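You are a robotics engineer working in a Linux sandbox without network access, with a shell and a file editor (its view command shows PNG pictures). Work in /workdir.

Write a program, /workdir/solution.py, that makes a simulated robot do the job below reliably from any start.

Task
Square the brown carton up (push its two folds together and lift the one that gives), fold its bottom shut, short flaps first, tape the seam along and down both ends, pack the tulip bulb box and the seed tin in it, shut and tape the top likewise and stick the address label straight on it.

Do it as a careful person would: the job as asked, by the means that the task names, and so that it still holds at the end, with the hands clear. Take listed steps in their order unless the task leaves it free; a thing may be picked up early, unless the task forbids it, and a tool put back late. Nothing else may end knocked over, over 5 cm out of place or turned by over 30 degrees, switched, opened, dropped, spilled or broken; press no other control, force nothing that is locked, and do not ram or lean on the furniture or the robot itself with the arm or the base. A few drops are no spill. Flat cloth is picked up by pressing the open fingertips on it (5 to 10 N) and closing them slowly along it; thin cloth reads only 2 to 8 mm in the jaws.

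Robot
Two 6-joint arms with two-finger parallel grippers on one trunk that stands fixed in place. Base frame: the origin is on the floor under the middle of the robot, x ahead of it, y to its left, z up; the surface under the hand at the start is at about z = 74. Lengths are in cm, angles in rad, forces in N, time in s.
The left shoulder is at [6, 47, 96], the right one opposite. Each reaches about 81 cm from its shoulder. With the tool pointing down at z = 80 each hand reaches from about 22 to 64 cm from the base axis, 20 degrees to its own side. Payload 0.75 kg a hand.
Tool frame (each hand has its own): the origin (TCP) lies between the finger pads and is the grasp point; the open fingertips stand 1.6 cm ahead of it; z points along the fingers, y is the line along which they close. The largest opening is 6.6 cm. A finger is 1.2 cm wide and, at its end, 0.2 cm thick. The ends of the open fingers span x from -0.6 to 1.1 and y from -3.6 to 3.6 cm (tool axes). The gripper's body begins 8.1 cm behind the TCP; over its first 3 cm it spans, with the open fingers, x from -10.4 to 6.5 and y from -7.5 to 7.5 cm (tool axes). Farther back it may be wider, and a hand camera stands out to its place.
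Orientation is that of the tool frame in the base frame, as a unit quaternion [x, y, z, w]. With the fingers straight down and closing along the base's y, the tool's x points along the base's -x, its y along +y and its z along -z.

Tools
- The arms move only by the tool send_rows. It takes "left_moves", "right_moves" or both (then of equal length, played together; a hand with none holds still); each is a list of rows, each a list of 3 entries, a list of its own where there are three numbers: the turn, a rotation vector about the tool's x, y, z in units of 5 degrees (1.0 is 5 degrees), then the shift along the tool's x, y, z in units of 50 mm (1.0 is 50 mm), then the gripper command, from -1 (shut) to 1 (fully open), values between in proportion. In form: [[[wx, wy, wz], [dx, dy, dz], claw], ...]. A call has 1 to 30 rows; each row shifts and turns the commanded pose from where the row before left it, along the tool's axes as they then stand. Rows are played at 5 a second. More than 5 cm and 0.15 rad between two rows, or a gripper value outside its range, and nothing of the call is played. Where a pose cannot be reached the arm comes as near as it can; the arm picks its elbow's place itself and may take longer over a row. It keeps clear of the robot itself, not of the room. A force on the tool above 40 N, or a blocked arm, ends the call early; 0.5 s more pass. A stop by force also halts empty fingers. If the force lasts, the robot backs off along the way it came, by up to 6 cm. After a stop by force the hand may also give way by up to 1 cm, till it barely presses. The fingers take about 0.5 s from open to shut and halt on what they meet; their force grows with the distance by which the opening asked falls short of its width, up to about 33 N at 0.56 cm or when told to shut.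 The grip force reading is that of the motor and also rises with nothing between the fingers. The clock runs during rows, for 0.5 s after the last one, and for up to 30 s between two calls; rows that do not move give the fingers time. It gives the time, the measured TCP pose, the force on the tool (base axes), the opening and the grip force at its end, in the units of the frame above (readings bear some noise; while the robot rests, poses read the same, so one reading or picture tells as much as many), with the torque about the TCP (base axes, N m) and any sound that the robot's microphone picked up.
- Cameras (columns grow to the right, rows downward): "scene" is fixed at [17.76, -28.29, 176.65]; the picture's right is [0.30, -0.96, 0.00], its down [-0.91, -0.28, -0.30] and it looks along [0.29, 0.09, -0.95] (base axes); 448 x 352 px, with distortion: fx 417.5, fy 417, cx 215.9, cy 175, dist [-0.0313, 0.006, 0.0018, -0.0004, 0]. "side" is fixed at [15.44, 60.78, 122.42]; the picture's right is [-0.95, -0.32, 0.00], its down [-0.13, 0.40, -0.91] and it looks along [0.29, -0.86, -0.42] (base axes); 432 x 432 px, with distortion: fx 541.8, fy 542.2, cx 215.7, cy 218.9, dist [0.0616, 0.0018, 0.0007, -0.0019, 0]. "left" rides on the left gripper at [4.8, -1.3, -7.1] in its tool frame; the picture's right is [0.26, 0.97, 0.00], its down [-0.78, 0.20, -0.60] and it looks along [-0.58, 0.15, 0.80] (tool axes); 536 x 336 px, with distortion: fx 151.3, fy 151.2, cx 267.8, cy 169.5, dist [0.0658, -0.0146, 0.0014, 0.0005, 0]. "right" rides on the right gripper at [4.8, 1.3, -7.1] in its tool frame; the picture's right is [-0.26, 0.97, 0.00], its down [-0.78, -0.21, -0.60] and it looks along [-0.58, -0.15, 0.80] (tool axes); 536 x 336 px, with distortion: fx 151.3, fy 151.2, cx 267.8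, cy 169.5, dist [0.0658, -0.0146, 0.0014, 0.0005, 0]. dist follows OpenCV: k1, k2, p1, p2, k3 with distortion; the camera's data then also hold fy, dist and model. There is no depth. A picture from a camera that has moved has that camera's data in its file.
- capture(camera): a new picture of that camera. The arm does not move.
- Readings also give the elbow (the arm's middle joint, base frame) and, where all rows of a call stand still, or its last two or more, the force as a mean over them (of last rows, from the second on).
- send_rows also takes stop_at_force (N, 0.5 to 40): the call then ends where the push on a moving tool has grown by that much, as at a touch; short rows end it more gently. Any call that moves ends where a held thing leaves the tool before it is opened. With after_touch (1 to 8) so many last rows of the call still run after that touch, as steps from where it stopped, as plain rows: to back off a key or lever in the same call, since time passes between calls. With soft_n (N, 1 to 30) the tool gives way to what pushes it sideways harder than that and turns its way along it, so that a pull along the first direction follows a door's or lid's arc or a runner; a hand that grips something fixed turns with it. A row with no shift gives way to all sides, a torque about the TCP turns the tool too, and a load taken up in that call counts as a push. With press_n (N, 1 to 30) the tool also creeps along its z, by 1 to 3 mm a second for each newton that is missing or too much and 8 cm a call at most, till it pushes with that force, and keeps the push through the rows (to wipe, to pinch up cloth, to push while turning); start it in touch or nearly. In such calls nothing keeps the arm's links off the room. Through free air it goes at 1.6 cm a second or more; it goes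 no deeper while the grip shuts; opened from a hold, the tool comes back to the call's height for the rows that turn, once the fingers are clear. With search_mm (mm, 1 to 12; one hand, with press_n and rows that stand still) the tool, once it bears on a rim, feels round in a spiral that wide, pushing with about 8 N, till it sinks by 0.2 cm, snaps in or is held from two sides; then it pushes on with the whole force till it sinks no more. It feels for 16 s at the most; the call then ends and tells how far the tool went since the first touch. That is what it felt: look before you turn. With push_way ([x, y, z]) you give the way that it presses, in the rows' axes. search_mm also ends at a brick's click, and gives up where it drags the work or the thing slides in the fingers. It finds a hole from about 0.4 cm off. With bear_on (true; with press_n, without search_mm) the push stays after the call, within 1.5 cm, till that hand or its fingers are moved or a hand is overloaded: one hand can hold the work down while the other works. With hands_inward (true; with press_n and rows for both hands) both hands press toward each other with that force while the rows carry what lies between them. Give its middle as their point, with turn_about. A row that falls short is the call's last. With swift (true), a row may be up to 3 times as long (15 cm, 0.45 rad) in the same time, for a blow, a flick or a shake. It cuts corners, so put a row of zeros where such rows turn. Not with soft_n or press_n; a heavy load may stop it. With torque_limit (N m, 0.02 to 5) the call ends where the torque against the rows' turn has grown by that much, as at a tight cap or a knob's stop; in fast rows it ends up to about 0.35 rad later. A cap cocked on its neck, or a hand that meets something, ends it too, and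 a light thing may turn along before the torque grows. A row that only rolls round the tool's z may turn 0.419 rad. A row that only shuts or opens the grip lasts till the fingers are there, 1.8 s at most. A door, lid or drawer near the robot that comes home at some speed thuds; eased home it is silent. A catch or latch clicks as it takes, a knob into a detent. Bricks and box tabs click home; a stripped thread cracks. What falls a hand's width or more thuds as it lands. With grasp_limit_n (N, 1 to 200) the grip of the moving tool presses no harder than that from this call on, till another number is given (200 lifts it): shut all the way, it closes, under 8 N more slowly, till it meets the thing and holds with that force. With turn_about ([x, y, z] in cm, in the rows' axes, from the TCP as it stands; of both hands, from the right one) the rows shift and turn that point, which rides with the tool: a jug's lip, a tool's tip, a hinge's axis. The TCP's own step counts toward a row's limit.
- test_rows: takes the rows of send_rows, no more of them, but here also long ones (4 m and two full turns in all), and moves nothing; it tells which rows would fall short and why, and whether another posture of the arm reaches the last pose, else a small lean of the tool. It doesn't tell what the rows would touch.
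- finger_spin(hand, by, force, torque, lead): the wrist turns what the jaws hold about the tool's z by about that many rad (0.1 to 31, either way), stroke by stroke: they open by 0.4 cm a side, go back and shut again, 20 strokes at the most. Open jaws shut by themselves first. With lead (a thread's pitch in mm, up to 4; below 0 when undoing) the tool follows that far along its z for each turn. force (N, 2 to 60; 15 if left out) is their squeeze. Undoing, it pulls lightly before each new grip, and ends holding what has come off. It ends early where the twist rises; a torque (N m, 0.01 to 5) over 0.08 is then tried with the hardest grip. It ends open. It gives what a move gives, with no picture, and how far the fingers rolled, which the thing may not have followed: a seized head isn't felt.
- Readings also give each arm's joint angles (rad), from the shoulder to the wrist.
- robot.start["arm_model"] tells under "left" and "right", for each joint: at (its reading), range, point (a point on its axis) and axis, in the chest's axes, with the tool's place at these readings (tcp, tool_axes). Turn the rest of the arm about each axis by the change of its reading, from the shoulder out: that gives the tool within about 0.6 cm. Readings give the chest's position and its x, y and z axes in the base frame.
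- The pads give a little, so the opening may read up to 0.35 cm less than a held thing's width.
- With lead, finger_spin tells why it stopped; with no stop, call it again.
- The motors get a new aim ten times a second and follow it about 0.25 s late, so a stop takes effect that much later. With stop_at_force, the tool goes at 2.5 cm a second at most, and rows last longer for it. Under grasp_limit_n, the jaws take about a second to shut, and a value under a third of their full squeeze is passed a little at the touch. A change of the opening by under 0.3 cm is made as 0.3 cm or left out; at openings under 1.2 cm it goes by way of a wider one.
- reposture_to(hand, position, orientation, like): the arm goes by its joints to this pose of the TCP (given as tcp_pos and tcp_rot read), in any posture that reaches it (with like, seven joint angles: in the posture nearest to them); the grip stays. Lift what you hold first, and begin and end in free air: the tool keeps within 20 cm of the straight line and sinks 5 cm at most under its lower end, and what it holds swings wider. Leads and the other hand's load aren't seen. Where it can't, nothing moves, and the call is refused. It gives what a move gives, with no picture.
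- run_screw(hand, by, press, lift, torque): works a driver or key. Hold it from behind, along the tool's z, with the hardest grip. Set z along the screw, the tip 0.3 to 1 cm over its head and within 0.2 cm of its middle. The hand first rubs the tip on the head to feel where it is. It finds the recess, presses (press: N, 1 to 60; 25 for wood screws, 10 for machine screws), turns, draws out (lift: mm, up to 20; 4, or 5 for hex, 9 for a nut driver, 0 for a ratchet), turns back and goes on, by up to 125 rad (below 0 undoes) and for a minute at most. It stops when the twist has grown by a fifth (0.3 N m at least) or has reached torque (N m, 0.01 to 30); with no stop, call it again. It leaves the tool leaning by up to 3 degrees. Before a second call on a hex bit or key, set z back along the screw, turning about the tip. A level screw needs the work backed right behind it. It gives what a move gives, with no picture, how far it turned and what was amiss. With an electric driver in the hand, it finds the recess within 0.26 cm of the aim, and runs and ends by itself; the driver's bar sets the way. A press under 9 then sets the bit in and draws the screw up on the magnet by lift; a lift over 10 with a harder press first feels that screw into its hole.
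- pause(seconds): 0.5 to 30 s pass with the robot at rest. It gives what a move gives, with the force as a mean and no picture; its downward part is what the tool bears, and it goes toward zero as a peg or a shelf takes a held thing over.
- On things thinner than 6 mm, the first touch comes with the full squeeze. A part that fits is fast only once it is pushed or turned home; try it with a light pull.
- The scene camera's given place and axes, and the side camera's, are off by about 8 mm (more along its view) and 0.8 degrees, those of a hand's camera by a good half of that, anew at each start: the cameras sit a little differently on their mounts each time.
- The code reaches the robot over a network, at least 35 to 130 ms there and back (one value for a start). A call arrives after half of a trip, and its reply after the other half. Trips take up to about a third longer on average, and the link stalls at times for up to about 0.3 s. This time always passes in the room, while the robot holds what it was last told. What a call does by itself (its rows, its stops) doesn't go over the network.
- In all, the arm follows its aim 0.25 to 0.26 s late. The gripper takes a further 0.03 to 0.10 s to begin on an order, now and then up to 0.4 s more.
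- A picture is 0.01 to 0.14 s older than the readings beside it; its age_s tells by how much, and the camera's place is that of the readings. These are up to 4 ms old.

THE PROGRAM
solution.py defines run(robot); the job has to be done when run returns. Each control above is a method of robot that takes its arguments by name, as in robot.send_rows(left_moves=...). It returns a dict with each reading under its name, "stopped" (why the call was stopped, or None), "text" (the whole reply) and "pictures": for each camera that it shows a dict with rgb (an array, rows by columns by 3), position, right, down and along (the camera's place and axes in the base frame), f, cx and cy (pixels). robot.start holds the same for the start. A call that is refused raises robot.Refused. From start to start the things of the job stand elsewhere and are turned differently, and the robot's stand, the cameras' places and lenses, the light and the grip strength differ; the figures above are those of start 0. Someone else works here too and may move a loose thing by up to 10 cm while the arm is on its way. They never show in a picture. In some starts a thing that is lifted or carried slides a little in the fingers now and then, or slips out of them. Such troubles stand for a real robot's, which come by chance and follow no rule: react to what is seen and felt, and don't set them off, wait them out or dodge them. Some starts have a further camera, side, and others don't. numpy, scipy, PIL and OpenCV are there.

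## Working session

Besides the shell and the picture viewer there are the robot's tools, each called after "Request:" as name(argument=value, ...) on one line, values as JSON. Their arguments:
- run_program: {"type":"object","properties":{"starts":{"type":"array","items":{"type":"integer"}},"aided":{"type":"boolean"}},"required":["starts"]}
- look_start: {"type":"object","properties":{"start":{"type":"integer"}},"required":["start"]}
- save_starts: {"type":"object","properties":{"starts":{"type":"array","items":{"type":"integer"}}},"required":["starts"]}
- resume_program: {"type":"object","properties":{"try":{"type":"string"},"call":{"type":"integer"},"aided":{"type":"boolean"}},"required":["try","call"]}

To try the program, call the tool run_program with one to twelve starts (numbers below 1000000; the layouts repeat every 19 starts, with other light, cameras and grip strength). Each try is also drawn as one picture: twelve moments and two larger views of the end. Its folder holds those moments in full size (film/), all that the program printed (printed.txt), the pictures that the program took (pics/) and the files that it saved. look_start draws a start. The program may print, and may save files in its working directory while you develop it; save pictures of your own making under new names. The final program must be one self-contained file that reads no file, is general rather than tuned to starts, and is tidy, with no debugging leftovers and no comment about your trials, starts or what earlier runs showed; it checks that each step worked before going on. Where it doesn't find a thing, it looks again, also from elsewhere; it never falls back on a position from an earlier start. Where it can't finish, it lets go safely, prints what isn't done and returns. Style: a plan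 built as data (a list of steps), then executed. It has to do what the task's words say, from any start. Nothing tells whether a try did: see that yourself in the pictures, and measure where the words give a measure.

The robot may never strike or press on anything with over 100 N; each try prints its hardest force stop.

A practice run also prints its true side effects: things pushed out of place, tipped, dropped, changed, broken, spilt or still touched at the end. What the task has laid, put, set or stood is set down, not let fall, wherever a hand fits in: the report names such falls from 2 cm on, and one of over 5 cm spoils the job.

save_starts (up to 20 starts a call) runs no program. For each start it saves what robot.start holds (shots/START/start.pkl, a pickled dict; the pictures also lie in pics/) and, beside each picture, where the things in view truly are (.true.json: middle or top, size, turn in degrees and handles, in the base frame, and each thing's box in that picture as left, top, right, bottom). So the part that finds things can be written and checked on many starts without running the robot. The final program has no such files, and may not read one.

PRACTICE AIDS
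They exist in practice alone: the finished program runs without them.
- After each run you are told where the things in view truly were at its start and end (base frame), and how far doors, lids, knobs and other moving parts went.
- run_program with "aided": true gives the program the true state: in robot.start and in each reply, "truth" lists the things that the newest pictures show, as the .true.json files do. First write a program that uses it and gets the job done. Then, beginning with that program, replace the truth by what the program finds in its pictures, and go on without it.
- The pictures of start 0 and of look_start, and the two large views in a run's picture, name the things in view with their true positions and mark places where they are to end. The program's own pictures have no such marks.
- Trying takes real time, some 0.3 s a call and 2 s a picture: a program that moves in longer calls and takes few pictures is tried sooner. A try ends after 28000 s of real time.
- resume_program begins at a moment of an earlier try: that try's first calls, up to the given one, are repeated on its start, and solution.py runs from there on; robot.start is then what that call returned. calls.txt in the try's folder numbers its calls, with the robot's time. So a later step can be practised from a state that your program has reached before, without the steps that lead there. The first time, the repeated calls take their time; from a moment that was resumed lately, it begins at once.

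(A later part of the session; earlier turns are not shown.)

View /workdir/v/a.png

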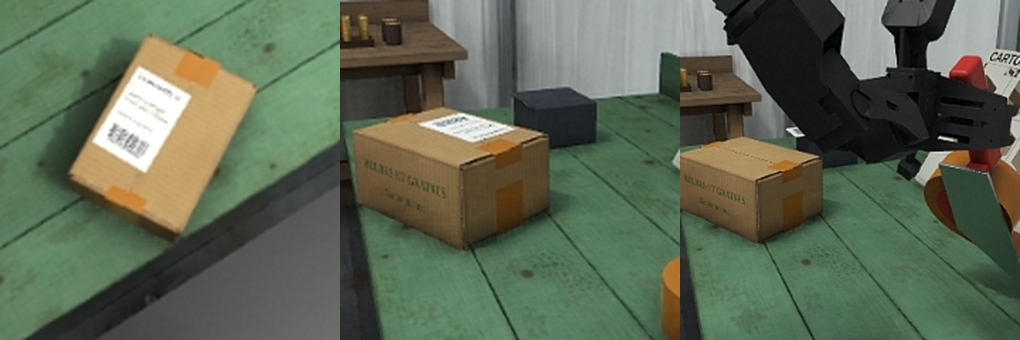

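```bash
cd /workdir && ls src && wc -l src/* && ls
```

```text
10_geometry.py
20_rig.py
30_camera.py
40_things.py
60_close.py
65_tape.py
70_pack.py
75_label.py
80_job.py
  194 src/10_geometry.py
  220 src/20_rig.py
  223 src/30_camera.py
   15 src/40_things.py
  128 src/60_close.py
  106 src/65_tape.py
   84 src/70_pack.py
   61 src/75_label.py
    4 src/80_job.py
 1035 total
a1.py
a2.py
a3.py
a4.py
a5.py
body.py
core.py
dev.py
e.py
e_close.py
e_flaps.py
e_label0.py
e_long.py
e_spread.py
e_spread2.py
e_square.py
e_stand.py
e_tape0.py
e_tape1.py
e_tape2.py
e_tape3.py
fv.py
lay.py
lay2.py
lib0.py
mk.py
mock.py
mock2.py
pics
reg.py
runs
shots
solution.py
src
start0
sv.py
t1.py
t2.py
t3.py
t4.py
tools_m.py
v
vt.py
```

```bash
cd /workdir && cat src/10_geometry.py src/20_rig.py
```

```text
"""Pack a carton with two soft arms: square it, shut and tape it, fill it, label it.

Lengths are in cm, forces in N; angles are in degrees wherever a pose is written down.
"""
import re
from collections import namedtuple

import cv2
import numpy as np
from scipy import ndimage
from scipy.optimize import least_squares
from scipy.spatial.transform import Rotation

# ---------------------------------------------------------------- geometry

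X, Y, Z = np.eye(3)
rad, deg, norm = np.radians, np.degrees, np.linalg.norm
HANDS = ("left", "right")
TABLE = 74.0
FINGERTIP = 1.6  # how far the fingertips stand ahead of the TCP

Pose = namedtuple("Pose", "p R")


class Trouble(Exception):
    """A step did not work."""


class Stopped(Trouble):
    """The robot ended a move early."""


def vec(*values):
    return np.array(values, float)


def unit(v):
    return np.asarray(v, float) / norm(v)


def skew(v):
    return np.cross(np.eye(3), v)


def rot(rotvec):
    return cv2.Rodrigues(np.asarray(rotvec, float))[0]


def rotvec(R):
    return Rotation.from_matrix(R).as_rotvec()


def turn(axis, degrees):
    return rot(rad(degrees) * axis)


def sin(degrees):
    return np.sin(rad(degrees))


def cos(degrees):
    return np.cos(rad(degrees))


def heading(azimuth):
    return vec(cos(azimuth), sin(azimuth), 0)


def azimuth(v):
    return deg(np.arctan2(v[1], v[0]))


def wrap(angle, period=360.0):
    return (angle + period / 2) % period - period / 2


def aim(az, pitch, roll=0.0):
    """Tool pointing along az, pitch below level; at roll 0 the jaws close level, bulky side up."""
    return turn(Z, az) @ turn(Y, 90 + pitch) @ turn(Z, roll)


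def frame(z, x):
    z = unit(z)
    x = unit(x - z * (x @ z))
    return np.column_stack([x, np.cross(z, x), z])


def tip(p, R):
    """The TCP pose that puts the middle of the fingertips at p."""
    return Pose(p - FINGERTIP * R[:, 2], R)


def tip_of(pose):
    return pose.p + FINGERTIP * pose.R[:, 2]


def shifted(pose, by):
    return Pose(pose.p + by, pose.R)


def between(a, b, s):
    return Pose(a.p + s * (b.p - a.p), a.R @ rot(s * rotvec(a.R.T @ b.R)))


def gap(a, b):
    """Distance (cm) and angle (rad) between two poses."""
    return norm(b.p - a.p), norm(rotvec(a.R.T @ b.R))


class Place:
    """A level frame: s runs along its yaw, t to the left of that, z up."""

    def __init__(self, p, yaw):
        self.p, self.yaw, self.R = vec(*p), yaw, turn(Z, yaw)

    def way(self, s=0, t=0, z=0):
        return self.R @ vec(s, t, z)

    def at(self, s=0, t=0, z=0):
        return self.p + self.way(s, t, z)

    def moved(self, s=0, t=0, z=0, yaw=0):
        return Place(self.at(s, t, z), self.yaw + yaw)

    def toward(self, other, share):
        return Place(self.p + share * (other.p - self.p), self.yaw + share * wrap(other.yaw - self.yaw))

    def local(self, points):
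        return (points - self.p) @ self.R

    def world(self, points):
        return points @ self.R.T + self.p

    def tool(self, s, t, z, az, pitch, roll=0):
        """The TCP pose with the fingertips at a point of this frame, aimed in this frame."""
        return tip(self.at(s, t, z), aim(self.yaw + az, pitch, roll))


# ---------------------------------------------------------------- kinematics

SHOULDER = {"left": vec(6, 47, 96), "right": vec(6, -47, 96)}
JOINT_SIGN = {"left": vec(-1, 1, 1, -1, 1, -1), "right": np.ones(6)}
JOINT_LOW = vec(-3.054, -1.815, 0.35, -3.054, -1.832, -3.054)
JOINT_HIGH = vec(3.054, 1.221, 3.106, 3.054, 2.199, 3.054)
UPPER_ARM, FOREARM, HAND = vec(5.955, 0, 30), 30.0, 20.0
STIFFNESS = vec(43, 265, 227, 10.4, 37.1, 10.4)  # N m / rad
FRICTION = rad(vec(0.1, 0.75, 0.55, 0.2, 0.25, 0.2))  # how far a joint rests short of its aim
SAG = rad(vec(0, 0.9, 0.5, 0, 0, 0))


def chain(hand, q):
    """The tool's pose and each joint's point and axis."""
    p, R, joints = SHOULDER[hand], np.eye(3), []
    links = (0 * X, UPPER_ARM, FOREARM * X, 0 * X, 0 * X, HAND * X)
    for axis, angle, link in zip((Z, Y, Y, X, Y, X), q - vec(0, 0, np.pi / 2, 0, 0, 0), links):
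        joints.append((p, R @ axis))
        R = R @ rot(angle * axis)
        p = p + R @ link
    return Pose(p, R @ turn(Y, 90)), joints


def forward(hand, q):
    return chain(hand, q)[0]


def jacobian(hand, q):
    pose, joints = chain(hand, q)
    return np.column_stack([np.r_[skew(axis) @ (pose.p - p), axis] for p, axis in joints])


def postures(hand, pose):
    """Both sets of joint angles that give this pose; none if it is out of reach."""
    w = pose.p - HAND * pose.R[:, 2] - SHOULDER[hand]
    upper, bend, d = norm(UPPER_ARM), np.arctan2(UPPER_ARM[0], UPPER_ARM[2]), norm(w)
    if not 8 < d < upper + FOREARM:
        return []
    q0 = np.arctan2(w[1], w[0])
    q1 = np.arctan2(norm(w[:2]), w[2]) - np.arccos((upper**2 + d**2 - FOREARM**2) / (2 * upper * d)) - bend
    q2 = np.pi + bend - np.arccos((upper**2 + FOREARM**2 - d**2) / (2 * upper * FOREARM))
    M = (rot(q0 * Z) @ rot((q1 + q2 - np.pi / 2) * Y)).T @ pose.R @ turn(Y, -90)
    q3, q4, q5 = np.arctan2(M[1, 0], -M[2, 0]), np.arccos(np.clip(M[0, 0], -1, 1)), np.arctan2(M[0, 1], M[0, 2])
    flip = wrap(vec(q3, q5) + np.pi, 2 * np.pi)
    return [vec(q0, q1, q2, q3, q4, q5), vec(q0, q1, q2, flip[0], -q4, flip[1])]


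def inverse(hand, pose, near):
    """The joint angles for this pose that follow on from near, or None."""
    found = [near + wrap(q - near, 2 * np.pi) for q in postures(hand, pose)]
    return min(found, key=lambda q: np.abs(q - near).sum(), default=None)


def room(q):
    """How far (rad) the nearest joint limit is, or the straight wrist, where the arm loses an axis."""
    return -9.0 if q is None else min((q - JOINT_LOW).min(), (JOINT_HIGH - q).min(), abs(q[4]) - 0.1)


# ---------------------------------------------------------------- moving the arms

class Arm:
    """One arm: what calibration found out about it, and what it was last told."""

    lever = np.zeros(3)  # where the push acts, in the tool's frame
    heft = np.zeros(3)  # weight times lever of what is held, in the tool's frame

    def __init__(self, hand, reading):
        self.hand = hand
        self.offset = np.zeros(6)  # true joint angles less their readings
        self.base = np.zeros(3)  # shift of the whole arm
        self.mount = np.zeros(6)  # shift and turn of its camera, in the camera's axes
        self.grip = 1.0
        self.push = np.zeros(3)  # force that the tool is to exert
        self.adrift = True  # in a posture that straight moves may not get out of
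        self.restart(reading)

    def restart(self, reading):
        """Take up from where the arm has come to rest."""
        self.read(reading)
        self.goal, self.sent = self.q.copy(), forward(self.hand, self.q)
        self.drag, self.trim = np.zeros(6), np.zeros(6)

    def read(self, reading):
        self.q = np.delete(reading[self.hand + "_joint angles"], 2) * JOINT_SIGN[self.hand]
        self.force = vec(*reading[self.hand + "_ft_force"])
        self.width = reading[self.hand + "_gripper_width"]

    def true(self, q):
        return shifted(forward(self.hand, q + self.offset), self.base)

    @property
    def pose(self):
        return self.true(self.q)

    @property
    def target(self):
        return self.true(self.goal)

    def solve(self, pose, near):
        q = inverse(self.hand, shifted(pose, -self.base), near + self.offset)
        return None if q is None else q - self.offset

    def leeway(self, q, path):
        """The least room to the joint limits along a path begun in posture q."""
        least = room(q)
        for a, b in zip(path, path[1:]):
            count = int(max(vec(*gap(a, b)) / (3, 0.1))) + 1
            for i in range(1, count + 1):
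                before, q = q, self.solve(between(a, b, i / count), q)
                if q is None:
                    return -9.0
                least = min(least, room(q), 0.6 - np.abs(q - before).max())
        return least

    def posture(self, path):
        """The leeway and joint angles of the best posture to begin a path in."""
        options = [q - self.offset for q in postures(self.hand, shifted(path[0], -self.base))]
        rated = [(self.leeway(q, path), q) for q in options]
        return max(rated, key=lambda r: min(r[0], 0.15) - 0.01 * np.abs(r[1] - self.goal).sum(), default=(-9.0, None))

    def order(self, goal):
        """The pose to command so that the joints get to goal, given friction and the push."""
        self.drag = np.clip(self.drag + (goal - self.goal) / FRICTION.clip(rad(0.2)), -1, 1)
        self.goal = goal
        R = forward(self.hand, goal).R
        wrench = np.r_[self.push, skew(R @ self.lever) @ self.push + skew(R @ self.heft) @ Z]
        give = jacobian(self.hand, goal).T @ wrench / 100 / STIFFNESS
        q = goal - SAG + FRICTION * self.drag + self.trim + give
        return forward(self.hand, np.clip(q, JOINT_LOW + 0.005, JOINT_HIGH - 0.005))

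    def row(self, pose, grip):
        before = self.sent
        self.sent = pose = between(before, pose, 1 / max(1, *vec(*gap(before, pose)) / (4.95, 0.149)))
        spin, shift = rotvec(before.R.T @ pose.R), before.R.T @ (pose.p - before.p)
        return [(spin / rad(5)).tolist(), (shift / 5).tolist(), float(np.clip(grip, -1, 1))]


class Rig:
    """Moves both arms through true poses."""

    def __init__(self, robot):
        self.robot = robot
        self.arms = {hand: Arm(hand, robot.start) for hand in HANDS}
        self.left, self.right = self.arms.values()
        self.heard = ""

    def note(self, reading, hands):
        self.heard += " ".join(re.findall(r"heard: (.*)", reading["text"])) + " "
        for arm in self.arms.values():
            arm.read(reading)
        if reading["stopped"]:
            for hand in hands:
                self.arms[hand].restart(reading)
            raise Stopped(reading["stopped"])

    def send(self, orders, **options):
        """Command equally long lists of (pose, grip); take up again after a row that fell a little short."""
        done, count, misses = 0, min(map(len, orders.values())), 0
        while done < count:
            batch = {hand: orders[hand][done:done + 30] for hand in orders}
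            moves = {hand + "_moves": [self.arms[hand].row(*order) for order in batch[hand]] for hand in batch}
            reading = self.robot.send_rows(**moves, **options)
            self.note(reading, batch)
            short = re.findall(r"(left|right) hand out of reach.*?row (\d+)", reading["text"])
            played = min([int(row) for _, row in short] + [30, count - done])
            for hand in batch if short else ():
                self.arms[hand].sent = batch[hand][played - 1][0]
            for hand, _ in short:
                self.arms[hand].sent, self.arms[hand].adrift = forward(hand, self.arms[hand].q), True
            done, misses = done + played, misses + bool(short)
            if misses > 4 or any(gap(self.arms[hand].sent, batch[hand][played - 1][0])[0] > 4 for hand, _ in short):
                for arm in map(self.arms.get, batch):
                    arm.goal = arm.q.copy()
                raise Stopped(f"the {short[0][0]} hand fell short")

    def play(self, tracks, hold=0, push=None, grip=None, **options):
        """Play equally long lists of joint angles, changing over to the given pushes and grips on the way."""
        arms = [self.arms[hand] for hand in tracks]
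        orders, count = {arm.hand: [(arm.sent, arm.grip)] for arm in arms}, len(tracks[arms[0].hand])
        for i in range(count):
            for arm in arms:
                arm.push = arm.push + ((push or {}).get(arm.hand, arm.push) - arm.push) / (count - i)
                arm.grip = arm.grip + ((grip or {}).get(arm.hand, arm.grip) - arm.grip) / (count - i)
            legs = [(orders[arm.hand][-1][0], arm.order(tracks[arm.hand][i])) for arm in arms]
            parts = int(max(max(vec(*gap(*leg)) / (4.9, 0.147)) for leg in legs)) + 1
            for arm, leg in zip(arms, legs):
                orders[arm.hand] += [(between(*leg, (k + 1) / parts), arm.grip) for k in range(parts)]
        self.send({hand: rows[1:] + rows[-1:] * hold for hand, rows in orders.items()}, **options)

    def move(self, step=3.0, swing=0.11, left=None, right=None, **options):
        """Go straight through a pose or list of poses, by step cm and swing rad a row at most."""
        paths = {hand: [self.arms[hand].target] + ([path] if isinstance(path, Pose) else list(path))
                 for hand, path in zip(HANDS, (left, right)) if path is not None}
        tracks = {hand: [self.arms[hand].goal] for hand in paths}
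        for i in range(min(map(len, paths.values())) - 1):
            count = int(max(max(vec(*gap(*path[i:i + 2])) / (step, swing)) for path in paths.values()) + 0.999)
            for hand, path in paths.items():
                for k in range(max(count, 1)):
                    q = self.arms[hand].solve(between(*path[i:i + 2], (k + 1) / max(count, 1)), tracks[hand][-1])
                    if room(q) < 0:
                        raise Trouble(f"the {hand} hand cannot reach {path[i + 1].p.round()}")
                    tracks[hand].append(q)
        self.play({hand: track[1:] for hand, track in tracks.items()}, **options)

    def swing(self, **goals):
        """Go by the joints to these angles."""
        tracks = {}
        for hand, q in goals.items():
            arm = self.arms[hand]
            arm.trim = np.zeros(6)
            if arm.adrift or q[4] * arm.goal[4] < 0:
                self.reposture(arm, q)
            else:
                tracks[hand] = (arm.goal, q)
        if tracks:
            count = 1
            for hand, (a, b) in tracks.items():
                way = [forward(hand, q) for q in np.linspace(a, b, 9)]
                need = [8 * max(vec(*gap(*leg)) / (4.4, 0.135)) for leg in zip(way, way[1:])]
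                count = max(count, int(max(*need, np.abs(b - a).max() / 0.2)) + 1)
            self.play({hand: np.linspace(a, b, count + 1)[1:] for hand, (a, b) in tracks.items()})

    def reposture(self, arm, q):
        arm.sent = arm.order(q)
        try:
            reading = self.robot.reposture_to(
                hand=arm.hand, position=arm.sent.p.tolist(),
                orientation=Rotation.from_matrix(arm.sent.R).as_quat().tolist(),
                like=np.insert(q * JOINT_SIGN[arm.hand], 2, 0).tolist())
        except self.robot.Refused as refusal:
            arm.restart(self.robot.pause(seconds=0.5))
            raise Trouble(f"the {arm.hand} arm cannot change its posture: {refusal}") from None
        arm.adrift = False
        self.note(reading, [arm.hand])

    def fly(self, **paths):
        """Go by the joints to the first pose of each path, in a posture that can follow the rest."""
        goals = {}
        for hand, path in paths.items():
            path = [path] if isinstance(path, Pose) else list(path)
            leeway, goals[hand] = self.arms[hand].posture(path)
            if leeway < 0:
                raise Trouble(f"the {hand} hand cannot work at {path[0].p.round()}")
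        self.swing(**goals)

    def touch(self, hand, goal, force=5):
        """Feel the way toward goal; tell whether the tool met something."""
        try:
            self.move(step=0.25, stop_at_force=force, **{hand: goal})
        except Stopped:
            return True
        return False

    def stay(self, *hands, rows=1, **options):
        self.play({hand: [self.arms[hand].goal] * rows for hand in hands}, **options)

    def press(self, rows=2, **pushes):
        self.stay(*pushes, rows=rows, push=pushes)

    def jaws(self, rows=3, limit=None, **grips):
        for hand, grip in grips.items():
            self.arms[hand].grip = grip
        self.stay(*grips, rows=rows, **({} if limit is None else {"grasp_limit_n": limit}))

    def settle(self, *hands, within=0.15, tries=3):
        """In free air, take out what friction has left of the last move."""
        for _ in range(tries):
            off = [hand for hand in hands if gap(self.arms[hand].pose, self.arms[hand].target)[0] > within]
            if not off:
                return
            for arm in map(self.arms.get, off):
                error = arm.goal - arm.q
                way = np.where(np.abs(error) > rad(0.08), np.sign(error), 0)
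                arm.drag = np.where(way != 0, way, arm.drag)
                arm.trim = np.clip(arm.trim + 0.8 * error * np.abs(way), -rad(1.5), rad(1.5))
            self.stay(*off, rows=2)
```

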